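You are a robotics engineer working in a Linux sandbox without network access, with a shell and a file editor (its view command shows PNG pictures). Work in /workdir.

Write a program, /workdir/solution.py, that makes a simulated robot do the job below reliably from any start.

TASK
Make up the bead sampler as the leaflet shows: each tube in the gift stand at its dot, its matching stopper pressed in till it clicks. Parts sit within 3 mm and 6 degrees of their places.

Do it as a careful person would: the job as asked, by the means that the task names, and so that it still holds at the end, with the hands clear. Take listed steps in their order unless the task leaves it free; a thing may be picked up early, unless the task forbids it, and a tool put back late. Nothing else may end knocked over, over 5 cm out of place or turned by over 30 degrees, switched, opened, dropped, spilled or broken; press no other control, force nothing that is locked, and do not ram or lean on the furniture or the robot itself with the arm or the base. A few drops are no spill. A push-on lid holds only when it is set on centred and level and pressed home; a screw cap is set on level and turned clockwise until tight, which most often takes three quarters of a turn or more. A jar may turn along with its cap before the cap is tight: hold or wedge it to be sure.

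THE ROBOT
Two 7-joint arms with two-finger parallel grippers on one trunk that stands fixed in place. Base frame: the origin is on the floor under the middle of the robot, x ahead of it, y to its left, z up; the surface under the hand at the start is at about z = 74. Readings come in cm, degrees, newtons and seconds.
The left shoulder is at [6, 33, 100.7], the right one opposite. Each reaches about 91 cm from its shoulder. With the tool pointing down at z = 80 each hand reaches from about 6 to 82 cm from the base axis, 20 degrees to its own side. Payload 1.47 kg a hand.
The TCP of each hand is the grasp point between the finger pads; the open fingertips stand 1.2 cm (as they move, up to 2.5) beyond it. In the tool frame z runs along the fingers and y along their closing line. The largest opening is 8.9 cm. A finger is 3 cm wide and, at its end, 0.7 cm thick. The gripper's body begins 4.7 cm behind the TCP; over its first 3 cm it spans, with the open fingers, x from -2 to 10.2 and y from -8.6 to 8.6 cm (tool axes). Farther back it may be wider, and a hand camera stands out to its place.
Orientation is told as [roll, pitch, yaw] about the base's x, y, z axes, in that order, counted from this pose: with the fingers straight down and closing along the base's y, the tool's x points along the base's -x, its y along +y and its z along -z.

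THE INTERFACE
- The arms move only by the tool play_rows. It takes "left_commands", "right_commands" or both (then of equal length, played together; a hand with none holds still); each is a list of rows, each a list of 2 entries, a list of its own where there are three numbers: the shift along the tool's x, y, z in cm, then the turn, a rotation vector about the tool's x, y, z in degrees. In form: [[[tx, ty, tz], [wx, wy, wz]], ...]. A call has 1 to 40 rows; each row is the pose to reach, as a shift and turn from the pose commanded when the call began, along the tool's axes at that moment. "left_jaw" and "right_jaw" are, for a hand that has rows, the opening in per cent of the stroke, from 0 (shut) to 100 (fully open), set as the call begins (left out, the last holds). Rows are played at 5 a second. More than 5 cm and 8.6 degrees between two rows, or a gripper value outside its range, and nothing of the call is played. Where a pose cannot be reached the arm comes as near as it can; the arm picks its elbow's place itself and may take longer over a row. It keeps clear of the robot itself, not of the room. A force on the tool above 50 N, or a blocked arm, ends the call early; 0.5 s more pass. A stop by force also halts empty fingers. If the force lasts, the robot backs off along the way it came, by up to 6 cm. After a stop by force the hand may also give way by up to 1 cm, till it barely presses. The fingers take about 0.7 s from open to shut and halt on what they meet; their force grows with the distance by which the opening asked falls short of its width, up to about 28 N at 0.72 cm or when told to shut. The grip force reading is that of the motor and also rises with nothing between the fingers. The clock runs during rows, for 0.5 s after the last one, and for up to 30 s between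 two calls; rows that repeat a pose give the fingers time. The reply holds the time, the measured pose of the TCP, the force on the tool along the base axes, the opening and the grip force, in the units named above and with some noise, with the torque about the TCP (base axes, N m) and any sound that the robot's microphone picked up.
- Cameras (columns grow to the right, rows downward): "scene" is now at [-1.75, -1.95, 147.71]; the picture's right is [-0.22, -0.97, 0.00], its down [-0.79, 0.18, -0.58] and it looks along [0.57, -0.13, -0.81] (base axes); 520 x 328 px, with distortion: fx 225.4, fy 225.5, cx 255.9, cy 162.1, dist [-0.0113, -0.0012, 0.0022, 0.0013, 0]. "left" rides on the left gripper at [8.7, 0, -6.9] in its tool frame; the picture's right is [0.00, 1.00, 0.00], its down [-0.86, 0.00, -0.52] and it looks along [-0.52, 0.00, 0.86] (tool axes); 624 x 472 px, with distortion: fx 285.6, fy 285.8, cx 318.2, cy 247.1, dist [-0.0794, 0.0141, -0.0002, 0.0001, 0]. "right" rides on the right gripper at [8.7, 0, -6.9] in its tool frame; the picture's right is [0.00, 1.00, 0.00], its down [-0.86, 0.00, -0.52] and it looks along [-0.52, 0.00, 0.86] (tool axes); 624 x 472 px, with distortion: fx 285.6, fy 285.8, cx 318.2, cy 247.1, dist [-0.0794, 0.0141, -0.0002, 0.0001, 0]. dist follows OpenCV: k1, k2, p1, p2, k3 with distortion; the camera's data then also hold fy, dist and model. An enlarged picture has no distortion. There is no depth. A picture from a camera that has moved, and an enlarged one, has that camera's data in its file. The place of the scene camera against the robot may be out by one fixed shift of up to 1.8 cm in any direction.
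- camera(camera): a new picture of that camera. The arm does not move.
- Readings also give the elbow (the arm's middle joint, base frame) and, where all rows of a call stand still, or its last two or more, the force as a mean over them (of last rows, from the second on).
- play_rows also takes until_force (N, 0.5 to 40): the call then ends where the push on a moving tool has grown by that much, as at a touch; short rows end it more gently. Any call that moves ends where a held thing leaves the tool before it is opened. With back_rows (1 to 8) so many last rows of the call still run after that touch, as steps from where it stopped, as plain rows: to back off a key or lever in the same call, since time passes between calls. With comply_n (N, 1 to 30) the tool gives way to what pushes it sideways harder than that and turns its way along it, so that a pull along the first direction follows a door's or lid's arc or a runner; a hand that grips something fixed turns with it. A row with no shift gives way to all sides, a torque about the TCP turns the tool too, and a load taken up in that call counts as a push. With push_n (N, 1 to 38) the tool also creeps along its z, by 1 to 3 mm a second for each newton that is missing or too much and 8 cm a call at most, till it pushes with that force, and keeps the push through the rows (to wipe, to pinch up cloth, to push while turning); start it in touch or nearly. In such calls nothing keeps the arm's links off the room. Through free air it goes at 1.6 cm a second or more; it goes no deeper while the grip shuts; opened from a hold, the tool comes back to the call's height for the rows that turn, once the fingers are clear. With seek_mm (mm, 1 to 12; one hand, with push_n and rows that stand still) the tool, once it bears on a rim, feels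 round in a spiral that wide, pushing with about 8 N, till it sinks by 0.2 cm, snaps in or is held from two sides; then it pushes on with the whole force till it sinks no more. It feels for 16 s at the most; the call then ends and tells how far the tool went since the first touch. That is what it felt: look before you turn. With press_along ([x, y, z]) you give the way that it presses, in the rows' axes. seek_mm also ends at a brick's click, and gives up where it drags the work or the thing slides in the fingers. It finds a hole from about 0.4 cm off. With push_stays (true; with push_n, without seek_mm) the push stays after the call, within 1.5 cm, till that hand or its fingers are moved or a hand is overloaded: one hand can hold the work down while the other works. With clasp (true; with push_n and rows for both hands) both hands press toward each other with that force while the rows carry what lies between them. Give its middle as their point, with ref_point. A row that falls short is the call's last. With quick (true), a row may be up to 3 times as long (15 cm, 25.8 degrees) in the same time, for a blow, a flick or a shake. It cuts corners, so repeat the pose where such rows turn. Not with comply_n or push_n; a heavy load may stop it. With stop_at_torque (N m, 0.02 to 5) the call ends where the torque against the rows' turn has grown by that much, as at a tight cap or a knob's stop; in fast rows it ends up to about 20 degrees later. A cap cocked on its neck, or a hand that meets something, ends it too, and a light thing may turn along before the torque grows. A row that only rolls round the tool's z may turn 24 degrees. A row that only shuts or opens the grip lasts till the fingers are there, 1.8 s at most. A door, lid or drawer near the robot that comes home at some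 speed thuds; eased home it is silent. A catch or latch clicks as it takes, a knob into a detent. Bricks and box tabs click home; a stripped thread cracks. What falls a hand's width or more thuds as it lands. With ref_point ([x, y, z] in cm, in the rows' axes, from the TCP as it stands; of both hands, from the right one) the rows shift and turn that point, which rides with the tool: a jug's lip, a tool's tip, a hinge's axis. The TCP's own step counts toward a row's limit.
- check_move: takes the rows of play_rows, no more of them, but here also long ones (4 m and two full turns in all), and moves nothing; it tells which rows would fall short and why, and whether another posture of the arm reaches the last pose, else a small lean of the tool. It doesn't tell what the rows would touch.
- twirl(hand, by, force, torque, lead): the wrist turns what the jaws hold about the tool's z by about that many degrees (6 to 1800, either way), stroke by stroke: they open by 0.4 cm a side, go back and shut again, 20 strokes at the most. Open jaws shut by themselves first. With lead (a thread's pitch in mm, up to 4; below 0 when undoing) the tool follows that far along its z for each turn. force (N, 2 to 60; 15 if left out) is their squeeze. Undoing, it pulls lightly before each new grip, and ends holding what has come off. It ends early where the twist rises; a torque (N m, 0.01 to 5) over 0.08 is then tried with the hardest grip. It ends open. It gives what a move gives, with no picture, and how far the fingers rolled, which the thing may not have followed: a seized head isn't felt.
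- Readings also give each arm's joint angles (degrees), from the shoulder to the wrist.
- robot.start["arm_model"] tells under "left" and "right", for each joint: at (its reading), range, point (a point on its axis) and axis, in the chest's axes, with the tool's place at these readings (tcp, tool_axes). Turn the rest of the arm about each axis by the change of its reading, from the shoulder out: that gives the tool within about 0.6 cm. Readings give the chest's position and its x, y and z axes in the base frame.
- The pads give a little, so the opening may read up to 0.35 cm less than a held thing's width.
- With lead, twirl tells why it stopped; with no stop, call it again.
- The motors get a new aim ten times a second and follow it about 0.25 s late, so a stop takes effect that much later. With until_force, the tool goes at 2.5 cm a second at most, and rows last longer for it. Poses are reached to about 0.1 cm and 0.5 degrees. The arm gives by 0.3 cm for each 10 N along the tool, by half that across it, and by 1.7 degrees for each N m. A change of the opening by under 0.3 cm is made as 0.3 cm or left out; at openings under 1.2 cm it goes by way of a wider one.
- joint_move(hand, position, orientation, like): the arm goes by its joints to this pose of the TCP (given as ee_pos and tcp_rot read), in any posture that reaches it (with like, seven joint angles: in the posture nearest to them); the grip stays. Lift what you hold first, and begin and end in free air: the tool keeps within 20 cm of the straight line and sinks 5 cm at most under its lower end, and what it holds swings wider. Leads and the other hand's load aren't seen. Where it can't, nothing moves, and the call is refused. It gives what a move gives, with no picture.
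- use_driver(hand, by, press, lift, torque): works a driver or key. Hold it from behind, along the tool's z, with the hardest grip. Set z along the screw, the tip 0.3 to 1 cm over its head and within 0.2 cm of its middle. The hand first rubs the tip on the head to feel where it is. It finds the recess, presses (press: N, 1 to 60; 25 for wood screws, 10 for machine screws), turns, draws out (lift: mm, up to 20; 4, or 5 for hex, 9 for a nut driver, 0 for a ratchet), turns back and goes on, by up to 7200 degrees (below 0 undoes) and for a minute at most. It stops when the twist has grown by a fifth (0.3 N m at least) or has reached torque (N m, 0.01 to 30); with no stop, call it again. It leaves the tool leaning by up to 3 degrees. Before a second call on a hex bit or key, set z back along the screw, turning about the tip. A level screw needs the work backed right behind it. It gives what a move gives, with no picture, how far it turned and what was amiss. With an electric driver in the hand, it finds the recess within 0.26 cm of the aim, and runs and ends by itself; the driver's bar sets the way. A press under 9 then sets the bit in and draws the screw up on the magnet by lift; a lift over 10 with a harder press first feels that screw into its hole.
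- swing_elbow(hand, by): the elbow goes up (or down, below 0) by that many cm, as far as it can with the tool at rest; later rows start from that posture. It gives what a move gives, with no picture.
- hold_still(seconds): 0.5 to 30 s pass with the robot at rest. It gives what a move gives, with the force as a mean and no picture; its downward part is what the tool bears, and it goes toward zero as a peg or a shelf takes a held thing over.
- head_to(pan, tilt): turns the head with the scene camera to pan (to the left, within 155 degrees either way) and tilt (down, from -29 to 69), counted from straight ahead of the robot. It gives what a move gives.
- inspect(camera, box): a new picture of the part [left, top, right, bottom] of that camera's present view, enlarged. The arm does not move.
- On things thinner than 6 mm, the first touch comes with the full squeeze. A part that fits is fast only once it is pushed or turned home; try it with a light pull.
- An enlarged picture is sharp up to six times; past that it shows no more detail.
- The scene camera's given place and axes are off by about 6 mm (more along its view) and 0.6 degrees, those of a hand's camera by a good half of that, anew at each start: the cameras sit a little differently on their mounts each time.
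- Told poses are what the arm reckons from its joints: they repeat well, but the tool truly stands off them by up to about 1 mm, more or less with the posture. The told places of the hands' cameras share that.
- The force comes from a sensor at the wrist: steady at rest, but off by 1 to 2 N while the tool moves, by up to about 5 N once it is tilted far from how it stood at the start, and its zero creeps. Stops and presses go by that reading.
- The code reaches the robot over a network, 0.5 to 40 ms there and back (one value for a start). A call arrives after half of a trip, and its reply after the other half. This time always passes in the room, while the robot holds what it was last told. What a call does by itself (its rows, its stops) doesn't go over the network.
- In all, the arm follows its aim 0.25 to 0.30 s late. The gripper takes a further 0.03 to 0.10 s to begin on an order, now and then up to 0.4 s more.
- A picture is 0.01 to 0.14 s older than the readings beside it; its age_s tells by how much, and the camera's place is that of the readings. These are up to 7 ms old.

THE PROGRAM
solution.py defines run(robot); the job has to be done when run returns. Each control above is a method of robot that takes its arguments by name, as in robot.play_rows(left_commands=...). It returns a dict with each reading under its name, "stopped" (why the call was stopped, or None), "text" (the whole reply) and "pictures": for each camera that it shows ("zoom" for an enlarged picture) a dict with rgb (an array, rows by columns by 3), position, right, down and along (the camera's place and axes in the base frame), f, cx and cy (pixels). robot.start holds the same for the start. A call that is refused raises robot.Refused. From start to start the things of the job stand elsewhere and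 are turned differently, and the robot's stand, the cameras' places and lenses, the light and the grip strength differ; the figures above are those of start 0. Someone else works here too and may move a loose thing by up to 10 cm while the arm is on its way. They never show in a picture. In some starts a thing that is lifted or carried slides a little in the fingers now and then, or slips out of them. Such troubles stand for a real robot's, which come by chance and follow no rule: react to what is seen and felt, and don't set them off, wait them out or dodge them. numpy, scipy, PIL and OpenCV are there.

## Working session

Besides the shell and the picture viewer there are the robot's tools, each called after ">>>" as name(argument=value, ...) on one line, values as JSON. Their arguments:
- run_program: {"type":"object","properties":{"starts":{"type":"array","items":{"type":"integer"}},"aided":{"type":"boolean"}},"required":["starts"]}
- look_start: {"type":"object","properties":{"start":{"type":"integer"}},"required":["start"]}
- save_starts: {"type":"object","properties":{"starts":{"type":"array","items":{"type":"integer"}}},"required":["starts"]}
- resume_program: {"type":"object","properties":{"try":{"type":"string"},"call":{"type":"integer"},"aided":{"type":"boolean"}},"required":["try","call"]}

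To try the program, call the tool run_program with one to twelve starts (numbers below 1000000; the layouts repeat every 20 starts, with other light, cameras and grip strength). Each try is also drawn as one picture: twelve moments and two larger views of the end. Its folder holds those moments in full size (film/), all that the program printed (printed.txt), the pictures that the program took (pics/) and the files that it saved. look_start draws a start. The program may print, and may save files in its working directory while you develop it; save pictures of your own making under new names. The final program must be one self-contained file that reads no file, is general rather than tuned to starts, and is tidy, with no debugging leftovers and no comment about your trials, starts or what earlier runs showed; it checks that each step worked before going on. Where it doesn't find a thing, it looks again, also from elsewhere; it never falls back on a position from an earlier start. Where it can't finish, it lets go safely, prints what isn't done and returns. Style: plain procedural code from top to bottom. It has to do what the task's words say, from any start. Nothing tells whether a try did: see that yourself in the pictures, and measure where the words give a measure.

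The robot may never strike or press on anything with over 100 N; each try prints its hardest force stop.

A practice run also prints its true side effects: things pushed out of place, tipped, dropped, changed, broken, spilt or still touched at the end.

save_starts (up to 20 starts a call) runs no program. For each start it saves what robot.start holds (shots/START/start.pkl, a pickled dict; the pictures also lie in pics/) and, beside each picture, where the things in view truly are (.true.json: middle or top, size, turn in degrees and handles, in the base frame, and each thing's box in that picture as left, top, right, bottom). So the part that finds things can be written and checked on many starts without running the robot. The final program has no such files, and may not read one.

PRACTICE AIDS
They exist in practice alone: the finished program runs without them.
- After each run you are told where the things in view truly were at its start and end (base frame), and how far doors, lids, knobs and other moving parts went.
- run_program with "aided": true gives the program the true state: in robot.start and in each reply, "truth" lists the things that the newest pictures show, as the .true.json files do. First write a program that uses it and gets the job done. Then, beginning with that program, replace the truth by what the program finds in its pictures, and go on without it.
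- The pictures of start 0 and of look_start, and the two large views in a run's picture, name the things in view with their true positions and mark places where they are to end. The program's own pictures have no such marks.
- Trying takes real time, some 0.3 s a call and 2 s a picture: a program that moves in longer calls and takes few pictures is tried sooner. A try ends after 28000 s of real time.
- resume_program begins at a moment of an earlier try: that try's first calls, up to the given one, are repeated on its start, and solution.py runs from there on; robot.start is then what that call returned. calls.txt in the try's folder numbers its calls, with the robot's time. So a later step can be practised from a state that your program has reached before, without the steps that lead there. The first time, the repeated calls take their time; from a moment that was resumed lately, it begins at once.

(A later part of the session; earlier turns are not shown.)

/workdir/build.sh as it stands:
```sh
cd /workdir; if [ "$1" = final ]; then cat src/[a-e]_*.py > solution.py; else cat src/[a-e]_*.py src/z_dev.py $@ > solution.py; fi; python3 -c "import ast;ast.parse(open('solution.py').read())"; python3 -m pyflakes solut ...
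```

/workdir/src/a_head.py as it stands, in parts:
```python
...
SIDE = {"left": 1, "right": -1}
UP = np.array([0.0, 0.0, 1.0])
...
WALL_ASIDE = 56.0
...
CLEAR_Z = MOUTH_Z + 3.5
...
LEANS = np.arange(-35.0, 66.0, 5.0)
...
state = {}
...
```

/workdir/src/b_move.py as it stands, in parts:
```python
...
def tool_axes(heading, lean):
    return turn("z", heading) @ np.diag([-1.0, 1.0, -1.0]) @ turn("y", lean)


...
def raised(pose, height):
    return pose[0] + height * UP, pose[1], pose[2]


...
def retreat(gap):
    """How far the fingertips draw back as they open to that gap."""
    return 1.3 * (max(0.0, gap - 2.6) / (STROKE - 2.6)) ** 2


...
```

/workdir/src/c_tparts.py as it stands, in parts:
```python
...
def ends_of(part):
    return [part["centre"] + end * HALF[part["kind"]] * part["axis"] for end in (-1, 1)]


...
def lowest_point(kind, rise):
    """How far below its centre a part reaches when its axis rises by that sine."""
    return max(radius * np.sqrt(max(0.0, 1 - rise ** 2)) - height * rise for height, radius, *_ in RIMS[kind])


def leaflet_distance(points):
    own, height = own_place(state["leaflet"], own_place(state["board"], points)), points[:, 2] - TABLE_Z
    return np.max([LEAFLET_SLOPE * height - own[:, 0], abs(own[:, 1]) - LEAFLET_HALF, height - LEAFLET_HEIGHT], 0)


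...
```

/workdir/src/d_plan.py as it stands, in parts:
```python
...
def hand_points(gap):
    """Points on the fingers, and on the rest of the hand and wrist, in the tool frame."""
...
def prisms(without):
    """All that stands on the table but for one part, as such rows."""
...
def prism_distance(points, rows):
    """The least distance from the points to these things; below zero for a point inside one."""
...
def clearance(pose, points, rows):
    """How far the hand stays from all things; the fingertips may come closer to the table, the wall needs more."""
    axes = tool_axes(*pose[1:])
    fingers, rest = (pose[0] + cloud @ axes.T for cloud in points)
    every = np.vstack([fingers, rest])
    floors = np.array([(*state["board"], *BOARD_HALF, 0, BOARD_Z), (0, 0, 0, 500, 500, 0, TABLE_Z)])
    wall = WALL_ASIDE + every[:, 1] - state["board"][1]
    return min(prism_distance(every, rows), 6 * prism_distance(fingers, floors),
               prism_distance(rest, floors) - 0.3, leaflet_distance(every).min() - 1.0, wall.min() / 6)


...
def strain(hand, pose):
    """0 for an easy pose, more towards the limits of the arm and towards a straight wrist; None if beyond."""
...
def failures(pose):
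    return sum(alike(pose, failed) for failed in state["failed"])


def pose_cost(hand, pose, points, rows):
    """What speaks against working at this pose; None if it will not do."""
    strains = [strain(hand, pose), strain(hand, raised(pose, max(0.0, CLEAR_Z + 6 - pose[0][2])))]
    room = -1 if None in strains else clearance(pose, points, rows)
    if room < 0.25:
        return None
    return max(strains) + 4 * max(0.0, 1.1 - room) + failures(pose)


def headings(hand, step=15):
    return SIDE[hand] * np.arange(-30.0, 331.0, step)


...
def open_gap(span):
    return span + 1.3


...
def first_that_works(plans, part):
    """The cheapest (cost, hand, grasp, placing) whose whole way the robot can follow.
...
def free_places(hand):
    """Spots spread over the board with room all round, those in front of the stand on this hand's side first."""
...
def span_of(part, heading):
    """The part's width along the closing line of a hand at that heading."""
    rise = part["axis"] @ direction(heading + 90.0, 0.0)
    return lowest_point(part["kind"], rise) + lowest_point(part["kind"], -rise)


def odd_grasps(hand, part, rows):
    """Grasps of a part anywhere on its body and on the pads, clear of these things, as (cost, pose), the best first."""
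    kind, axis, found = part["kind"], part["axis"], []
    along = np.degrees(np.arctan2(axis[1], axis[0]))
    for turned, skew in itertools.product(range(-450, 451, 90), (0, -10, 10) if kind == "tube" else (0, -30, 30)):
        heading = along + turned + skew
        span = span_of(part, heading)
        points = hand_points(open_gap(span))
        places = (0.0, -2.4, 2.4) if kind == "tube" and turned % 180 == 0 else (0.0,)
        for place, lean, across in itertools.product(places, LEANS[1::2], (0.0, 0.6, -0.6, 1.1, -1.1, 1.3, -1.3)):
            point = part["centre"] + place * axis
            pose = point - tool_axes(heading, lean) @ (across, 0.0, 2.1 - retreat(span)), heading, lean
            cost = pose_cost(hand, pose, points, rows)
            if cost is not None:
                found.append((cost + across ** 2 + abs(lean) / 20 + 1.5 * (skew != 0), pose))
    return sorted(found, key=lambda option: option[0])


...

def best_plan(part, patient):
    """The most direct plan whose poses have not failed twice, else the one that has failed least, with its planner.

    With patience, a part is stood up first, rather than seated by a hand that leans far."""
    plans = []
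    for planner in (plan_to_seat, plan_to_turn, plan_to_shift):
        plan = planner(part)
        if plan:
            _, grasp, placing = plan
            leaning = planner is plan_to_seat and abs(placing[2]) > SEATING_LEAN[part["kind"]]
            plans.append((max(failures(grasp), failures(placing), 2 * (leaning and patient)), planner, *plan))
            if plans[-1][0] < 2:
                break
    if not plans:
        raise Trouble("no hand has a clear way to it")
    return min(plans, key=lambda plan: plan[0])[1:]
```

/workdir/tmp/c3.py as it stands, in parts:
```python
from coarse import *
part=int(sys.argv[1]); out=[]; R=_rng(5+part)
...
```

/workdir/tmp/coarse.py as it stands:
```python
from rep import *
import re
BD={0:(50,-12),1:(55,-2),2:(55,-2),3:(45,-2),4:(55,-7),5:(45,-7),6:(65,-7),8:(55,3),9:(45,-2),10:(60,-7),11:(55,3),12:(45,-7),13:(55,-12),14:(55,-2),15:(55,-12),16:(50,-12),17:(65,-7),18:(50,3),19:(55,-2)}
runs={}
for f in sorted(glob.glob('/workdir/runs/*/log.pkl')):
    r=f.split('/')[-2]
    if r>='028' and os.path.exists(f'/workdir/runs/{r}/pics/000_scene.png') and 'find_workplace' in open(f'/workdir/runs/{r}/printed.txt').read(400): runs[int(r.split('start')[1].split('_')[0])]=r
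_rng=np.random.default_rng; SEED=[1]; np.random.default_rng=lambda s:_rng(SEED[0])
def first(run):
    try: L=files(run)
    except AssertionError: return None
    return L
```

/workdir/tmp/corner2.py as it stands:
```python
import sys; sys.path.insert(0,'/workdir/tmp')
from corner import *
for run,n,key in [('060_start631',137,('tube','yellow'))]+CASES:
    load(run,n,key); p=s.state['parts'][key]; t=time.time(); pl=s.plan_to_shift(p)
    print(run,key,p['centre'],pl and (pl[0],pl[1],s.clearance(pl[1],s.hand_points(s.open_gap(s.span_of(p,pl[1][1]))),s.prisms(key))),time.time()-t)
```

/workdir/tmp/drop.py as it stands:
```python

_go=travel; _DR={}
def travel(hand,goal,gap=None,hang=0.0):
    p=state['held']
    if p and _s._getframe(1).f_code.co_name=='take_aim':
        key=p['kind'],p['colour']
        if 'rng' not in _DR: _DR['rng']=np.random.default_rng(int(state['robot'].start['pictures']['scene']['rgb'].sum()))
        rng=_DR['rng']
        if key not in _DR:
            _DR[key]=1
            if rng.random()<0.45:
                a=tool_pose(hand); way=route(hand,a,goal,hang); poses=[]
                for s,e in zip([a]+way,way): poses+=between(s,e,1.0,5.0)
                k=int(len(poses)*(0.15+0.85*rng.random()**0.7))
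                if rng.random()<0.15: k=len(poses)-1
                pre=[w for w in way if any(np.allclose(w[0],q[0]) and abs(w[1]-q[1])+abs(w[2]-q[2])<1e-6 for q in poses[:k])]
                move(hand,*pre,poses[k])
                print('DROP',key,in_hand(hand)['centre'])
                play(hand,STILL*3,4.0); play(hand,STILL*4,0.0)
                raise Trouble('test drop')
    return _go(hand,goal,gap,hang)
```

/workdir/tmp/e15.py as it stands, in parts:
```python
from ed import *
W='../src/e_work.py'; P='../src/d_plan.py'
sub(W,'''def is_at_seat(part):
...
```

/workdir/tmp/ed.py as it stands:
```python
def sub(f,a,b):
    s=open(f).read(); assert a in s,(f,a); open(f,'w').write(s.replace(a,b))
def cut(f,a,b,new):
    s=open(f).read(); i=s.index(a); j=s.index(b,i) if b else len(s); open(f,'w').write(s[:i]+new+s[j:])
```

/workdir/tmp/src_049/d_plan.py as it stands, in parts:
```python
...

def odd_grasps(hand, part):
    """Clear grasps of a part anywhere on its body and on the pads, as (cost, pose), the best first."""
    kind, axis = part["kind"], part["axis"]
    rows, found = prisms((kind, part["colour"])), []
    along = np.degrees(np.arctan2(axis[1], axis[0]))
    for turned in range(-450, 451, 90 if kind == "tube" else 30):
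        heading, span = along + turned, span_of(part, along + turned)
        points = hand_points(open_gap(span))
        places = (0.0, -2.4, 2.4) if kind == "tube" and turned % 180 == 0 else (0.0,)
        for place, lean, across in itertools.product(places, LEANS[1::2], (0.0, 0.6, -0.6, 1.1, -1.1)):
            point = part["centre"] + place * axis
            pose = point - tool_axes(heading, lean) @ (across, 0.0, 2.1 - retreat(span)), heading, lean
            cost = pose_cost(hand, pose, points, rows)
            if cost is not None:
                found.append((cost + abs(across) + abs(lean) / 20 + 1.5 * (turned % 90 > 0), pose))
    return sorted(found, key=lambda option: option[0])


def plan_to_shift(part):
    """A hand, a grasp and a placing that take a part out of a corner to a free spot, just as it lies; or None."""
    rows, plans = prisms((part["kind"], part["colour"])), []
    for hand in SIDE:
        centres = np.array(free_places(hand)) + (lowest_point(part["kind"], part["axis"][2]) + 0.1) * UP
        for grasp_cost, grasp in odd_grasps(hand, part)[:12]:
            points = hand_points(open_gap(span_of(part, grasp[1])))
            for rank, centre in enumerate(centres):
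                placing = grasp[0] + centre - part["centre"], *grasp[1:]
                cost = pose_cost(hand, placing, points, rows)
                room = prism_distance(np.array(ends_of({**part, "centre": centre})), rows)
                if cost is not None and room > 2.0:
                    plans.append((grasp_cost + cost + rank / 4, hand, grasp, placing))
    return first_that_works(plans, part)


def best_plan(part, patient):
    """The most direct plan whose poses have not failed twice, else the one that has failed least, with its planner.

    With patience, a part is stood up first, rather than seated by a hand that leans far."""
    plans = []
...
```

```bash
cd /workdir/tmp; sed -i 's/^from coarse import \*/from coarse import *; from coarse import _rng/' c3.py; (timeout 570 python3 c3.py 0 > c3_0.txt &  timeout 570 python3 c3.py 1 > c3_1.txt; wait); cat c3_0.txt c3_1.txt | cut -c1-220; grep -B2 -A2 "Looking again" ../runs/032_start146/printed.txt | cut -c1-200 | head -20
```

```text
89
[[ 23.     0.53 146.     1.  ]
 [ 23.     0.55 266.     1.  ]
 [ 23.     0.48 426.     1.  ]
 [ 23.     0.41 617.     1.  ]
 [ 23.     0.37 706.     1.  ]]
[[  23.      0.77  717.      1.  ]
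 [  25.      0.75 2019.      1.  ]
 [  25.      0.68  211.      1.  ]
 [  25.      0.66  435.      0.  ]
 [  25.      0.64  639.      1.  ]]
92
[[ 23.     0.46 206.     1.  ]
 [ 23.     0.41 217.     1.  ]
 [ 23.     0.54 237.     1.  ]
 [ 23.     0.38 306.     1.  ]
 [ 23.     0.53 437.     1.  ]]
[[ 25.     0.95 369.     1.  ]
 [ 25.     0.78 433.     1.  ]
 [ 25.     0.73 600.     1.  ]
 [ 25.     0.71 223.     0.  ]
 [ 25.     0.7  602.     0.  ]]
      #2 stop joint_move stopped (right hand): the arm was blocked (forearm on something outside); the commanded pose is now the measured one
Looking again: the right hand stopped: stopped (right hand): the arm was blocked (forearm on something outside); the commanded pose is now the measured one.
      #4 stop joint_move stopped (right hand): the arm was blocked (forearm on something outside); the commanded pose is now the measured one
Looking again: the right hand stopped: stopped (right hand): the arm was blocked (forearm on something outside); the commanded pose is now the measured one.
      #6 stop joint_move stopped (right hand): the arm was blocked (forearm on something outside); the commanded pose is now the measured one
Giving up: the right hand stopped: stopped (right hand): the arm was blocked (forearm on something outside); the commanded pose is now the measured one.
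```

```bash
cd /workdir; sh build.sh final; grep "green stopper\|find_workplace" runs/068_start722/printed.txt | sed -n '1,9p' | cut -c1-170; python3 tmp/corner3.py 068_start722 500 stopper green | tail -28 | cut -c1-200;  ls runs/068_start722/pics | grep png | sort -n | tail -6 | tr '\n' ' '
```

```text
  #5 7s find_workplace (array([52.73, -1.41,  0.35]), array([22.26, -4.46,  5.31])) [0.1]
  #37 58s search_views green stopper [ 64.97 -28.1   76.16] ax[0. 0. 1.] o0.83 t0.85 m1.00 [0.7]
  #238 361s look_into green stopper [ 64.95 -28.11  76.31] ax[0. 0. 1.] o0.82 t0.97 m1.06 TRUE ([65.0, -28.3, 76.2], 0) [0.6]
  #242 368s refit pick_up green stopper [ 64.94 -28.1   76.32] ax[0. 0. 1.] o0.80 t0.97 m1.02 [0.1]
The green stopper: test drop.
  #255 392s closest_fit green stopper [58.05 -6.16 82.27] ax[0. 0. 1.] o0.66 t0.06 m0.20 [8.2]
  #255 392s look_into green stopper [58.05 -6.16 82.27] ax[0. 0. 1.] o0.66 t0.06 m0.20 TRUE ([74.7, -0.9, 75.0], 180) [8.4]
  #263 412s search_views green stopper [74.54 -0.68 75.  ] ax[-0. -0. -1.] o0.83 t0.78 m0.96 [0.7]
  #269 425s look_into green stopper [74.64 -0.83 75.15] ax[-0. -0. -1.] o0.87 t0.87 m1.07 TRUE ([74.7, -0.9, 75.0], 180) [0.8]
581_left.png 583_left.png 585_left.png 587_left.png 589_zoom.png 591_zoom.png Traceback (most recent call last):
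  File "/workdir/tmp/corner3.py", line 4, in <module>
    load(run,n,key); p=s.state['parts'][key]; print(p['centre'],p['axis'],s.state['board'],s.holders(),{k:v['centre'] for k,v in s.state['parts'].items()})
    ~~~~^^^^^^^^^^^
  File "/workdir/tmp/corner.py", line 8, in load
    e=[x for x in L if x['n']>=n and key in x['state']['parts']][0]; s.state.update(e['state']); s.state.update(robot=r,reading=r.start)
      ~~~~~~~~~~~~~~~~~~~~~~~~~~~~~~~~~~~~~~~~~~~~~~~~~~~~~~~~~~^^^
IndexError: list index out of range
```

```bash
cd /workdir; python3 tmp/corner3.py 068_start722 271 stopper green | tail -26 | cut -c1-200; grep "green stopper" runs/068_start722/printed.txt | grep "TRUE (\[74" | grep -v "m0.[0-4]" | cut -c1-150 | head -14
```

```text
  plain 1577
    -0.39 left [73.76 -0.83 76.84] 180 40.0 [10.07  1.95 -0.25  2.4  -0.39] [np.float64(0.17269014749092282), 0.0]
    -0.39 right [73.76 -0.83 76.84] -180 40.0 [10.07  1.95 -0.25  2.4  -0.39] [np.float64(0.35637159257667994), 0.0]
    -0.40 left [73.73 -0.83 76.74] 0 -15.0 [10.38  1.25 -0.4   3.16 -0.13] [np.float64(1.474961625077794), None]
    -0.39 left [73.76 -0.83 76.84] 180 40.0 [10.07  1.95 -0.25  2.4  -0.39] [np.float64(0.17269014749092282), 0.0]
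    -0.39 right [73.76 -0.83 76.84] -180 40.0 [10.07  1.95 -0.25  2.4  -0.39] [np.float64(0.35637159257667994), 0.0]
    -0.45 left [73.58 -0.83 76.75] 180 45.0 [ 9.87  0.54 -0.45  2.06 -0.22] [np.float64(0.2548796215406117), 0.0]
    -0.45 left [73.62 -1.1  76.75] 195 45.0 [ 9.32  0.54 -0.45  1.71 -0.38] [0.0, 0.0]
    -0.45 right [73.58 -0.83 76.75] -180 45.0 [ 9.87  0.54 -0.45  2.06 -0.22] [np.float64(0.4190128740683665), 0.0]
  odd 4620
    0.82 left [73.   -0.83 76.99] -360 -10.0 [9.8  1.18 1.63 3.17 0.82] [None, None]
    0.82 left [73.   -0.83 76.99] 0 -10.0 [9.8  1.18 1.63 3.17 0.82] [None, None]
    0.82 right [73.   -0.83 76.99] -360 -10.0 [9.8  1.18 1.63 3.17 0.82] [None, None]
    0.21 left [73.36 -0.83 76.92] 0 -20.0 [9.92 0.34 0.35 2.92 0.21] [np.float64(0.833580178367923), np.float64(1.3229511456465204)]
    0.21 right [73.36 -0.83 76.92] 0 -20.0 [9.92 0.34 0.35 2.92 0.21] [np.float64(0.6704694803121203), np.float64(1.1635664471206022)]
    0.02 right [73.42 -0.83 76.96] -180 50.0 [9.72 0.02 1.23 1.97 0.05] [np.float64(0.8032129343233573), 0.0]
    0.02 left [73.42 -0.83 76.96] 180 50.0 [9.72 0.02 1.23 1.97 0.05] [np.float64(0.5517565554410075), 0.0]
    -0.13 left [73.59 -0.83 76.97] 180 30.0 [10.    3.14  0.33  2.73 -0.13] [0.0, 0.0]
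--- brush
0 left 0 []
0 right 0 []
0.25 left 0 []
0.25 right 0 []
0.5 left 0 []
0.5 right 0 []
None
  #269 425s look_into green stopper [74.64 -0.83 75.15] ax[-0. -0. -1.] o0.87 t0.87 m1.07 TRUE ([74.7, -0.9, 75.0], 180) [0.8]
  #275 450s look_into green stopper [74.63 -0.82 75.05] ax[-0. -0. -1.] o0.85 t0.86 m1.04 TRUE ([74.7, -0.9, 75.0], 180) [0.7]
  #287 487s look_into green stopper [74.61 -0.85 75.12] ax[-0. -0. -1.] o0.87 t0.87 m1.07 TRUE ([74.7, -0.9, 75.0], 180) [0.8]
  #341 590s look_into green stopper [74.64 -0.84 75.09] ax[-0. -0. -1.] o0.86 t0.86 m1.05 TRUE ([74.7, -0.9, 75.0], 180) [0.7]
  #380 664s look_into green stopper [74.63 -0.84 75.17] ax[-0. -0. -1.] o0.86 t0.87 m1.06 TRUE ([74.7, -0.9, 75.0], 180) [0.7]
  #386 688s look_into green stopper [74.63 -0.84 75.08] ax[-0. -0. -1.] o0.86 t0.86 m1.05 TRUE ([74.7, -0.9, 75.0], 180) [0.7]
  #392 713s look_into green stopper [74.62 -0.83 75.17] ax[-0. -0. -1.] o0.87 t0.87 m1.07 TRUE ([74.7, -0.9, 75.0], 180) [0.7]
  #452 824s look_into green stopper [74.63 -0.84 75.05] ax[-0. -0. -1.] o0.87 t0.86 m1.08 TRUE ([74.7, -0.9, 75.0], 180) [0.7]
  #464 861s look_into green stopper [74.62 -0.82 75.05] ax[-0. -0. -1.] o0.87 t0.86 m1.06 TRUE ([74.7, -0.9, 75.0], 180) [0.7]
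  #470 886s look_into green stopper [74.62 -0.85 75.16] ax[-0. -0. -1.] o0.86 t0.86 m1.05 TRUE ([74.7, -0.9, 75.0], 180) [0.7]
  #476 910s look_into green stopper [74.62 -0.84 75.16] ax[-0. -0. -1.] o0.85 t0.85 m1.04 TRUE ([74.7, -0.9, 75.0], 180) [0.7]
  #536 1030s look_into green stopper [74.63 -0.84 75.07] ax[-0. -0. -1.] o0.84 t0.86 m1.01 TRUE ([74.7, -0.9, 75.0], 180) [0.6]
```

View /workdir/runs/068_start722/pics/591_zoom.png

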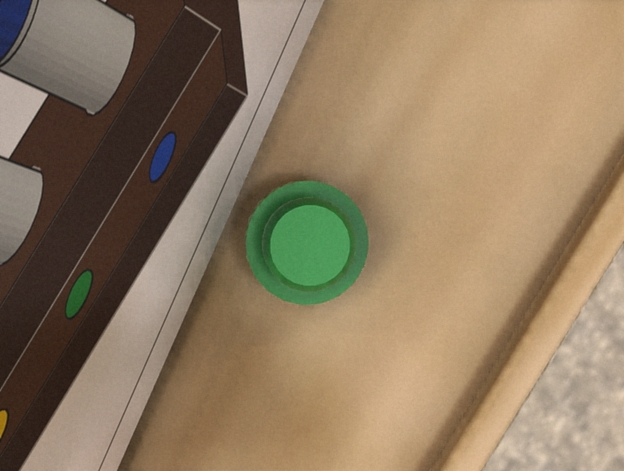

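```bash
cd /workdir/tmp; python3 - <<'E'
from ed import *
f='../src/d_plan.py'
sub(f,'''    wall = WALL_ASIDE + every[:, 1] - state["board"][1]
    return min(prism_distance(every, rows), 6 * prism_distance(fingers, floors),
               prism_distance(rest, floors) - 0.3, leaflet_distance(every).min() - 1.0, wall.min() / 6)
''','''    wall = WALL_ASIDE + every[:, 1].min() - state["board"][1]
    return min(prism_distance(every, rows), 6 * prism_distance(fingers, floors), prism_distance(rest, floors) - 0.3,
               leaflet_distance(every).min() - 1.0, wall / 6, wall - 1.25)
''')
cut(f,'def pose_cost','def headings','''def pose_cost(hand, pose, points, rows, least_room=0.25):
    """What speaks against working at this pose; None if it will not do."""
    strains = [strain(hand, pose), strain(hand, raised(pose, max(0.0, CLEAR_Z + 6 - pose[0][2])))]
    room = -1 if None in strains else clearance(pose, points, rows)
    if room < least_room:
        return None
    return max(strains) + 4 * max(0.0, 1.1 - room) + 12 * max(0.0, 0.25 - room) + failures(pose)


''')
cut(f,'def odd_grasps','def best_plan','''def odd_grasps(hand, part):
    """Grasps of a part anywhere on its body and on the pads, as (cost, pose), the best first.

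    In the last of them the fingers brush the things beside the part."""
    kind, axis = part["kind"], part["axis"]
    rows, found = prisms((kind, part["colour"])), []
    along = np.degrees(np.arctan2(axis[1], axis[0]))
    for turned, skew in itertools.product(range(-450, 451, 90), (0, -10, 10) if kind == "tube" else (0, -30, 30)):
        heading = along + turned + skew
        span = span_of(part, heading)
        points = hand_points(open_gap(span))
        places = (0.0, -2.4, 2.4) if kind == "tube" and turned % 180 == 0 else (0.0,)
        for place, lean, across in itertools.product(places, LEANS[1::2], (0.0, 0.6, -0.6, 1.1, -1.1, 1.3, -1.3)):
            point = part["centre"] + place * axis
            pose = point - tool_axes(heading, lean) @ (across, 0.0, 2.1 - retreat(span)), heading, lean
            cost = pose_cost(hand, pose, points, rows, least_room=-0.25)
            if cost is not None:
                found.append((cost + across ** 2 + abs(lean) / 20 + 1.5 * (skew != 0), pose))
    return sorted(found, key=lambda option: option[0])


def plan_to_shift(part):
    """A hand, a grasp and a placing that take a part out of a corner to a free spot, just as it lies; or None."""
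    rows, plans = prisms((part["kind"], part["colour"])), []
    for hand in SIDE:
        centres = np.array(free_places(hand)) + (lowest_point(part["kind"], part["axis"][2]) + 0.1) * UP
        for grasp_cost, grasp in odd_grasps(hand, part)[:12]:
            points = hand_points(open_gap(span_of(part, grasp[1])))
            for rank, centre in enumerate(centres):
                placing = grasp[0] + centre - part["centre"], *grasp[1:]
                cost = pose_cost(hand, placing, points, rows)
                room = prism_distance(np.array(ends_of({**part, "centre": centre})), rows)
                if cost is not None and room > 2.0:
                    plans.append((grasp_cost + cost + rank / 4, hand, grasp, placing))
    return first_that_works(plans, part)


''')
E
cd ..; sh build.sh final; sed -i "s/\]+CASES:/,('066_start706',86,('tube','green')),('066_start706',800,('tube','green')),('068_start722',271,('stopper','green'))]+CASES:/" tmp/corner2.py;  python3 tmp/corner2.py | sed 's/np.float64//g; s/\(\.[0-9][0-9]\)[0-9]*/\1/g' | cut -c1-220; sed -n '244,256p' runs/068_start722/calls.txt | tr '\n' ';'
```

```text
060_start631 ('tube', 'yellow') [73.18  3.27 75.32] ('left', (array([71.87,  3.34, 76.43]), (-3.42), (-10.0)), (0.81)) 3.31
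066_start706 ('tube', 'green') [67.57 14.18 76.3 ] ('left', (array([67.35, 14.17, 77.54]), (182.66), (10.0)), (0.19)) 3.80
066_start706 ('tube', 'green') [67.5  14.09 76.47] ('left', (array([67.5 , 14.09, 77.73]), (181.17), (0.0)), (0.45)) 3.60
068_start722 ('stopper', 'green') [74.64 -0.83 75.15] ('left', (array([73.36, -0.83, 76.92]), (0.0), (-20.0)), (0.21)) 1.62
060_start631 ('stopper', 'orange') [72.73 -3.2  75.27] None 1.59
060_start618 ('stopper', 'orange') [51.18 -3.15 80.08] ('left', (array([49.92, -3.46, 82.18]), (193.60), (0.0)), (-0.08)) 2.60
060_start618 ('stopper', 'orange') [51.37 -3.02 79.87] ('left', (array([50.07, -3.02, 81.97]), (180.0), (0.0)), (0.15)) 2.65
060_start619 ('stopper', 'red') [62.3   7.33 76.16] ('left', (array([63.6 ,  7.33, 78.26]), (180.0), (0.0)), (0.43)) 2.20
244 372.3 s play_rows;245 372.3 s inspect;246 374.4 s play_rows;247 377.6 s play_rows;248 379.0 s play_rows;249 380.8 s play_rows;250 384.4 s play_rows;251 385.4 s joint_move;252 390.1 s play_rows;253 390.1 s inspect;254 392.1 s play_rows;255 392.2 s inspect;256 402.4 s play_rows;
```

```bash
cd /workdir; python3 tmp/mkres.py 068_start722 251 'work_on("stopper","green"); print(state["done"]); attempt(park,state["busy"])' after
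```

```text
state of 253 right None 8
```

>>> resume_program(try="068_start722", call=251, aided=true)

```text
start 722: the program ran to its end; ended at 899 s after 247 calls; force stops 0; side effects: none; picture: runs/069_start722/film.png
truly, at the start (base frame, cm): red bead tube middle [61.5, 21.5, 79.2], turned -90.0 degrees; orange bead tube middle [51.8, 31.8, 78.9], turned 110.0 degrees; yellow bead tube middle [47.4, 22.1, 78.9], turned 116.0 degrees; green bead tube middle [58.2, 16.3, 78.9], turned 28.0 degrees; blue bead tube middle [65.1, 30.4, 78.9], turned -132.0 degrees; red stopper middle [48.8, -27.0, 76.2], turned -157.0 degrees; orange stopper middle [64.7, -10.1, 76.2], turned -128.0 degrees; yellow stopper middle [56.0, -23.5, 76.2], turned 86.0 degrees; green stopper middle [65.0, -28.3, 76.2], turned -52.0 degrees; blue stopper middle [46.7, -19.9, 76.2], turned -69.0 degrees; walnut gift stand middle [57.5, -2.0, 77.0], turned -90.0 degrees; cream project board middle [55.0, -2.0, 75.8], turned -90.0 degrees
truly, at the end (base frame, cm): red bead tube middle [58.1, 6.4, 79.7], turned -90.0 degrees; orange bead tube middle [58.1, 2.2, 79.7], turned 110.0 degrees; yellow bead tube middle [58.1, -2.0, 79.7], turned 115.0 degrees; green bead tube middle [58.1, -6.2, 79.7], turned 27.0 degrees; blue bead tube middle [58.0, -10.4, 79.7], turned -133.0 degrees; red stopper middle [58.1, 6.4, 83.7], turned -156.0 degrees; orange stopper middle [58.1, 2.2, 83.7], turned -39.0 degrees; yellow stopper middle [58.1, -2.0, 83.7], turned 85.0 degrees; green stopper middle [58.1, -6.2, 83.7], turned 98.0 degrees; blue stopper middle [46.7, -19.9, 76.2], turned -69.0 degrees
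```

```bash
cd /workdir; grep -v '^ *$' runs/069_start722/printed.txt | grep -v "lower\|refit check\|closest_fit" | cut -c1-190 | head -80; sh build.sh tmp/drop.py
```

```text
  #255 392s look_into green stopper [58.05 -6.08 82.45] ax[0. 0. 1.] o0.65 t0.05 m0.18 TRUE ([74.7, -0.9, 75.0], 180) [8.0]
  #263 411s search_views green stopper [74.57 -0.69 74.96] ax[-0. -0. -1.] o0.82 t0.80 m0.95 [0.7]
  #269 425s look_into green stopper [74.63 -0.8  75.  ] ax[-0. -0. -1.] o0.87 t0.85 m1.06 TRUE ([74.7, -0.9, 75.0], 180) [0.8]
  #269 425s plan_to_seat None [2.1]
  #269 425s plan_to_turn None [4.3]
  #270 425s plan_to_shift (left, ([73.4  -0.8  76.81], 180.00, 50.00), ([ 45.9  -10.71  78.16], 180.00, 50.00)) [1.8]
The green stopper: the hand touched something on its way down.
  #283 463s look_into green stopper [74.63 -0.84 75.11] ax[-0. -0. -1.] o0.88 t0.85 m1.08 TRUE ([74.7, -0.9, 75.0], 180) [0.6]
  #283 463s plan_to_seat None [2.0]
  #283 463s plan_to_turn None [4.1]
  #286 463s plan_to_shift (left, ([73.4  -0.84 76.92], 180.00, 50.00), ([ 45.9  -10.71  78.16], 180.00, 50.00)) [2.1]
The green stopper: the hand touched something on its way down.
  #299 500s look_into green stopper [74.63 -0.82 75.08] ax[-0. -0. -1.] o0.86 t0.86 m1.05 TRUE ([74.7, -0.9, 75.0], 180) [0.6]
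  #299 500s plan_to_seat None [2.0]
  #299 500s plan_to_turn None [3.8]
  #300 500s plan_to_shift (left, ([73.41 -0.82 76.89], 180.00, 50.00), ([ 45.9  -10.71  78.16], 180.00, 50.00)) [1.7]
The green stopper: the hand touched something on its way down.
  #313 535s find_stand (array([57.62, -1.82, -0.16]), 'roygb') [0.5]
  #323 551s search_views None [0.1]
  #327 558s find_stand (array([57.73, -1.96,  0.03]), 'roygb') [0.6]
  #327 558s search_views None [0.0]
  #335 569s search_views None [0.1]
  #345 584s search_views None [0.1]
  #353 596s search_views None [2.0]
  #363 614s search_views None [2.8]
  #367 620s look_into green stopper [74.62 -0.84 75.04] ax[-0. -0. -1.] o0.86 t0.86 m1.06 TRUE ([74.7, -0.9, 75.0], 180) [0.5]
  #367 620s plan_to_seat None [1.9]
  #367 620s plan_to_turn None [3.9]
  #368 620s plan_to_shift (left, ([73.4  -0.84 76.85], 180.00, 50.00), ([ 45.9  -10.71  78.16], 180.00, 50.00)) [1.7]
The green stopper: the hand touched something on its way down.
  #384 660s search_views None [0.1]
  #388 667s find_stand (array([57.75, -1.96, -0.04]), 'roygb') [0.6]
  #388 667s search_views None [3.6]
  #396 681s search_views None [0.1]
  #406 696s search_views None [0.1]
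  #414 707s search_views None [1.1]
  #424 724s search_views None [3.2]
  #428 731s look_into green stopper [74.62 -0.85 75.14] ax[-0. -0. -1.] o0.86 t0.86 m1.05 TRUE ([74.7, -0.9, 75.0], 180) [0.7]
  #428 731s plan_to_seat None [2.2]
  #428 731s plan_to_turn None [4.4]
  #433 746s plan_to_shift (right, ([73.34 -0.85 76.91], 0.00, -20.00), ([45.81 -4.91 78.12], 0.00, -20.00)) [2.3]
  #447 780s look_into green stopper [47.14 -4.89 76.28] ax[ 0.01  0.   -1.  ] o0.79 t0.97 m1.01 TRUE ([47.2, -5.0, 76.2], 180) [0.6]
  #447 780s plan_to_seat None [8.6]
  #448 780s plan_to_turn (right, ([47.09 -4.7  78.02], -75.00, -5.00), ([ 43.38 -12.49  77.84], -225.00, 66.81)) [13.5]
  #451 808s refit pick_up green stopper [47.1  -4.89 76.28] ax[ 0.01  0.   -1.  ] o0.78 t0.97 m0.98 [0.1]
  #454 811s fit_hold [ -0.04   1.82 175.01] -> [  0.04   1.81 173.74] y-0.02 o0.82 [0.2]
  #459 826s fit_hold [ -0.04   1.82 175.01] -> [  0.05   1.75 173.47] y-0.07 o0.83 [0.2]
  #468 844s find_stand (array([57.61, -1.82, -0.24]), 'roygb') [0.6]
  #472 850s look_into green stopper [ 43.93 -13.08  76.39] ax[ 0.68 -0.67  0.3 ] o0.74 t0.94 m0.90 TRUE ([44.0, -13.2, 76.4], 72) [3.9]
  #473 850s plan_to_seat (right, ([ 44.56 -13.71  78.27], -224.88, -15.00), ([58.   -7.54 85.07], -90.00, 57.35)) [1.2]
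  #477 864s refit pick_up green stopper [ 43.85 -13.02  76.39] ax[ 0.7  -0.65  0.3 ] o0.83 t0.88 m1.01 [0.1]
  #480 869s fit_hold [-0.31  1.96 57.46] -> [-0.29  1.91 56.48] y-0.10 o0.87 [0.2]
  #485 880s fit_hold [-0.31  1.96 57.46] -> [-0.01  2.05 56.62] y-0.07 o0.93 [0.2]
  #485 880s refit see_opening green tube [58.02 -5.94 79.75] ax[0. 0. 1.] o0.95 t0.51 m1.62 [0.1]
  #485 880s see_opening [0.03 0.08 0.  ] [0.1]
      #489 heard: snap
  #492 890s press True [58.04 -7.72 84.93] F[0.6 0.3 1. ] [0.0]
  #495 893s refit seat_part green stopper [57.97 -6.01 83.7 ] ax[0. 0. 1.] o0.87 t0.98 m1.15 [0.1]
{('stopper', 'yellow'), ('tube', 'orange'), ('stopper', 'green'), ('stopper', 'red'), ('tube', 'blue'), ('stopper', 'orange'), ('tube', 'yellow'), ('tube', 'green'), ('tube', 'red')}
least elbow room (6.3, 348)
cpu 105 mem 251
```

>>> run_program(starts=[725,740,743,747,751,755], aided=true)

```text
start 725: the program ran to its end; ended at 708 s after 431 calls; force stops 0; side effects: none; picture: runs/070_start725/film.png
truly, at the start (base frame, cm): red bead tube middle [51.5, 16.5, 79.2], turned -90.0 degrees; orange bead tube middle [35.2, 21.6, 78.9], turned 57.0 degrees; yellow bead tube middle [37.9, 8.6, 78.9], turned -81.0 degrees; green bead tube middle [51.5, 11.0, 79.2], turned -90.0 degrees; blue bead tube middle [51.5, 22.0, 79.2], turned -90.0 degrees; red stopper middle [34.6, -36.1, 76.2], turned 162.0 degrees; orange stopper middle [48.3, -24.2, 76.2], turned 35.0 degrees; yellow stopper middle [46.0, -29.8, 76.2], turned 149.0 degrees; green stopper middle [54.2, -31.8, 76.2], turned 44.0 degrees; blue stopper middle [44.1, -25.4, 76.2], turned -90.0 degrees; walnut gift stand middle [47.5, -7.0, 77.0], turned -90.0 degrees; cream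 project board middle [45.0, -7.0, 75.8], turned -90.0 degrees; leaflet middle [74.5, -14.5, 87.3], turned -82.0 degrees
truly, at the end (base frame, cm): red bead tube middle [47.8, 1.3, 79.7], turned -90.0 degrees; orange bead tube middle [47.7, -3.0, 79.7], turned 56.0 degrees; yellow bead tube middle [47.7, -7.0, 79.7], turned -79.0 degrees; green bead tube middle [47.7, -11.3, 79.7], turned -90.0 degrees; blue bead tube middle [47.7, -15.5, 79.7], turned -79.0 degrees; red stopper middle [47.8, 1.3, 83.7], turned -56.0 degrees; orange stopper middle [47.7, -3.0, 83.7], turned 80.0 degrees; yellow stopper middle [47.7, -7.0, 83.7], turned 153.0 degrees; green stopper middle [47.7, -11.3, 83.7], turned 44.0 degrees; blue stopper middle [47.7, -15.5, 83.7], turned -90.0 degrees

start 740: the program ran to its end; ended at 856 s after 504 calls; force stops 0; side effects: none; picture: runs/070_start740/film.png
truly, at the start (base frame, cm): red bead tube middle [53.0, 12.7, 78.9], turned 47.0 degrees; orange bead tube middle [49.6, 21.9, 78.9], turned 4.0 degrees; yellow bead tube middle [42.6, 8.9, 78.9], turned -55.0 degrees; green bead tube middle [56.5, 6.0, 79.2], turned -90.0 degrees; blue bead tube middle [58.2, 20.8, 78.9], turned -30.0 degrees; red stopper middle [42.6, -36.7, 76.2], turned -99.0 degrees; orange stopper middle [60.0, -23.1, 76.2], turned 119.0 degrees; yellow stopper middle [50.5, -32.3, 76.2], turned 127.0 degrees; green stopper middle [58.6, -37.5, 76.2], turned -156.0 degrees; blue stopper middle [44.2, -25.3, 76.2], turned -36.0 degrees; walnut gift stand middle [52.5, -12.0, 77.0], turned -90.0 degrees; cream project board middle [50.0, -12.0, 75.8], turned -90.0 degrees; leaflet middle [77.6, -20.4, 87.3], turned -90.0 degrees
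truly, at the end (base frame, cm): red bead tube middle [52.9, -3.6, 79.7], turned 47.0 degrees; orange bead tube middle [52.9, -7.8, 79.7], turned 8.0 degrees; yellow bead tube middle [52.9, -11.9, 79.7], turned -55.0 degrees; green bead tube middle [52.9, -16.2, 79.7], turned -90.0 degrees; blue bead tube middle [52.9, -20.4, 79.7], turned 3.0 degrees; red stopper middle [52.9, -3.6, 83.7], turned -99.0 degrees; orange stopper middle [52.9, -7.8, 83.7], turned -121.0 degrees; yellow stopper middle [52.9, -11.9, 83.7], turned -113.0 degrees; green stopper middle [52.9, -16.2, 83.7], turned -82.0 degrees; blue stopper middle [52.9, -20.4, 83.7], turned -35.0 degrees

start 743: the program ran to its end; ended at 1434 s after 767 calls; force stops 0; side effects: none; picture: runs/070_start743/film.png
truly, at the start (base frame, cm): red bead tube middle [51.5, 21.5, 79.2], turned -90.0 degrees; orange bead tube middle [33.8, 26.8, 78.9], turned 175.0 degrees; yellow bead tube middle [32.5, 21.0, 78.9], turned 11.0 degrees; green bead tube middle [51.5, 16.0, 79.2], turned -90.0 degrees; blue bead tube middle [53.8, 30.3, 78.9], turned -100.0 degrees; red stopper middle [34.4, -27.7, 76.2], turned 0.0 degrees; orange stopper middle [51.0, -20.0, 76.2], turned -90.0 degrees; yellow stopper middle [47.0, -25.0, 76.2], turned -90.0 degrees; green stopper middle [49.1, -33.5, 76.2], turned -80.0 degrees; blue stopper middle [37.4, -12.5, 76.2], turned 79.0 degrees; walnut gift stand middle [47.5, -2.0, 77.0], turned -90.0 degrees; cream project board middle [45.0, -2.0, 75.8], turned -90.0 degrees; leaflet middle [71.8, -13.5, 87.3], turned -89.0 degrees
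truly, at the end (base frame, cm): red bead tube middle [47.9, 6.4, 79.7], turned -90.0 degrees; orange bead tube middle [47.9, 2.2, 79.7], turned 175.0 degrees; yellow bead tube middle [47.9, -2.1, 79.7], turned 14.0 degrees; green bead tube middle [47.9, -6.2, 79.7], turned -82.0 degrees; blue bead tube middle [48.0, -10.5, 79.7], turned 100.0 degrees; red stopper middle [47.9, 6.4, 83.7], turned -47.0 degrees; orange stopper middle [47.9, 2.2, 83.7], turned -90.0 degrees; yellow stopper middle [47.9, -2.1, 83.7], turned -90.0 degrees; green stopper middle [47.9, -6.2, 83.7], turned -81.0 degrees; blue stopper middle [61.2, -7.4, 75.4], turned 19.0 degrees

start 747: the program ran to its end; ended at 1065 s after 595 calls; force stops 0; side effects: none; picture: runs/070_start747/film.png
truly, at the start (base frame, cm): red bead tube middle [71.5, 11.5, 79.2], turned -90.0 degrees; orange bead tube middle [58.2, 18.8, 78.9], turned 6.0 degrees; yellow bead tube middle [60.1, 5.1, 78.9], turned -71.0 degrees; green bead tube middle [74.7, 7.7, 78.9], turned 166.0 degrees; blue bead tube middle [69.8, 23.3, 77.7], turned 110.0 degrees; red stopper middle [56.4, -37.3, 76.2], turned 35.0 degrees; orange stopper middle [73.4, -30.0, 76.2], turned -94.0 degrees; yellow stopper middle [66.5, -32.3, 76.2], turned 84.0 degrees; blue stopper middle [58.8, -27.0, 76.2], turned -170.0 degrees; walnut gift stand middle [67.5, -12.0, 77.0], turned -90.0 degrees; cream project board middle [65.0, -12.0, 75.8], turned -90.0 degrees
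truly, at the end (base frame, cm): red bead tube middle [67.8, -3.6, 79.7], turned -105.0 degrees; orange bead tube middle [67.8, -7.9, 79.7], turned 50.0 degrees; yellow bead tube middle [67.8, -12.0, 79.7], turned -73.0 degrees; green bead tube middle [67.8, -16.2, 79.7], turned 151.0 degrees; blue bead tube middle [67.8, -20.3, 79.7], turned 166.0 degrees; red stopper middle [67.8, -3.6, 83.7], turned 150.0 degrees; orange stopper middle [67.8, -7.9, 83.7], turned -95.0 degrees; yellow stopper middle [67.8, -12.0, 83.7], turned 83.0 degrees; green stopper middle [67.8, -16.2, 83.7], turned -101.0 degrees; blue stopper middle [67.8, -20.3, 83.7], turned 100.0 degrees

start 751: the program ran to its end; ended at 871 s after 533 calls; force stops 0; side effects: none; picture: runs/070_start751/film.png
truly, at the start (base frame, cm): red bead tube middle [64.8, 25.0, 78.9], turned -162.0 degrees; orange bead tube middle [52.1, 33.1, 78.9], turned 115.0 degrees; yellow bead tube middle [45.5, 25.8, 78.9], turned -173.0 degrees; green bead tube middle [64.6, 18.4, 78.9], turned -58.0 degrees; blue bead tube middle [64.3, 38.7, 77.7], turned -158.0 degrees; red stopper middle [44.6, -22.9, 76.2], turned -119.0 degrees; orange stopper middle [62.4, -16.7, 76.2], turned 155.0 degrees; yellow stopper middle [54.8, -18.4, 76.2], turned 82.0 degrees; green stopper middle [59.7, -25.0, 76.2], turned 135.0 degrees; blue stopper middle [41.1, -12.7, 76.2], turned 169.0 degrees; walnut gift stand middle [57.5, 3.0, 77.0], turned -90.0 degrees; cream project board middle [55.0, 3.0, 75.8], turned -90.0 degrees
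truly, at the end (base frame, cm): red bead tube middle [57.9, 11.3, 79.7], turned -168.0 degrees; orange bead tube middle [57.9, 7.2, 79.7], turned 145.0 degrees; yellow bead tube middle [57.9, 3.0, 79.7], turned -173.0 degrees; green bead tube middle [57.9, -1.2, 79.7], turned -147.0 degrees; blue bead tube middle [57.9, -5.5, 79.7], turned 149.0 degrees; red stopper middle [57.9, 11.3, 83.7], turned -119.0 degrees; orange stopper middle [57.9, 7.2, 83.7], turned -117.0 degrees; yellow stopper middle [57.9, 3.0, 83.7], turned 82.0 degrees; green stopper middle [57.9, -1.2, 83.7], turned 129.0 degrees; blue stopper middle [57.9, -5.5, 83.7], turned 170.0 degrees

start 755: the program ran to its end; ended at 798 s after 472 calls; force stops 0; side effects: none; picture: runs/070_start755/film.png
truly, at the start (base frame, cm): red bead tube middle [61.5, 11.5, 79.2], turned -90.0 degrees; orange bead tube middle [53.0, 14.2, 79.2], turned -90.0 degrees; yellow bead tube middle [47.5, 4.7, 78.9], turned 57.0 degrees; green bead tube middle [61.5, 6.0, 79.2], turned -90.0 degrees; blue bead tube middle [61.7, 20.7, 78.9], turned 29.0 degrees; red stopper middle [52.6, -47.4, 75.0], turned 155.0 degrees; orange stopper middle [58.5, -27.5, 76.2], turned -137.0 degrees; yellow stopper middle [58.0, -32.6, 76.2], turned 172.0 degrees; green stopper middle [61.1, -45.0, 76.2], turned 2.0 degrees; blue stopper middle [44.0, -29.3, 76.2], turned 175.0 degrees; walnut gift stand middle [57.5, -12.0, 77.0], turned -90.0 degrees; cream project board middle [55.0, -12.0, 75.8], turned -90.0 degrees
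truly, at the end (base frame, cm): red bead tube middle [57.8, -3.7, 79.7], turned -148.0 degrees; orange bead tube middle [57.8, -7.9, 79.7], turned -92.0 degrees; yellow bead tube middle [57.8, -12.0, 79.7], turned 57.0 degrees; green bead tube middle [57.8, -16.3, 79.7], turned -90.0 degrees; blue bead tube middle [57.7, -20.5, 79.7], turned 58.0 degrees; red stopper middle [57.8, -3.7, 83.7], turned 155.0 degrees; orange stopper middle [57.8, -7.9, 83.7], turned -108.0 degrees; yellow stopper middle [57.8, -12.0, 83.7], turned 172.0 degrees; green stopper middle [57.8, -16.3, 83.7], turned -12.0 degrees; blue stopper middle [57.7, -20.5, 83.7], turned 175.0 degrees
```

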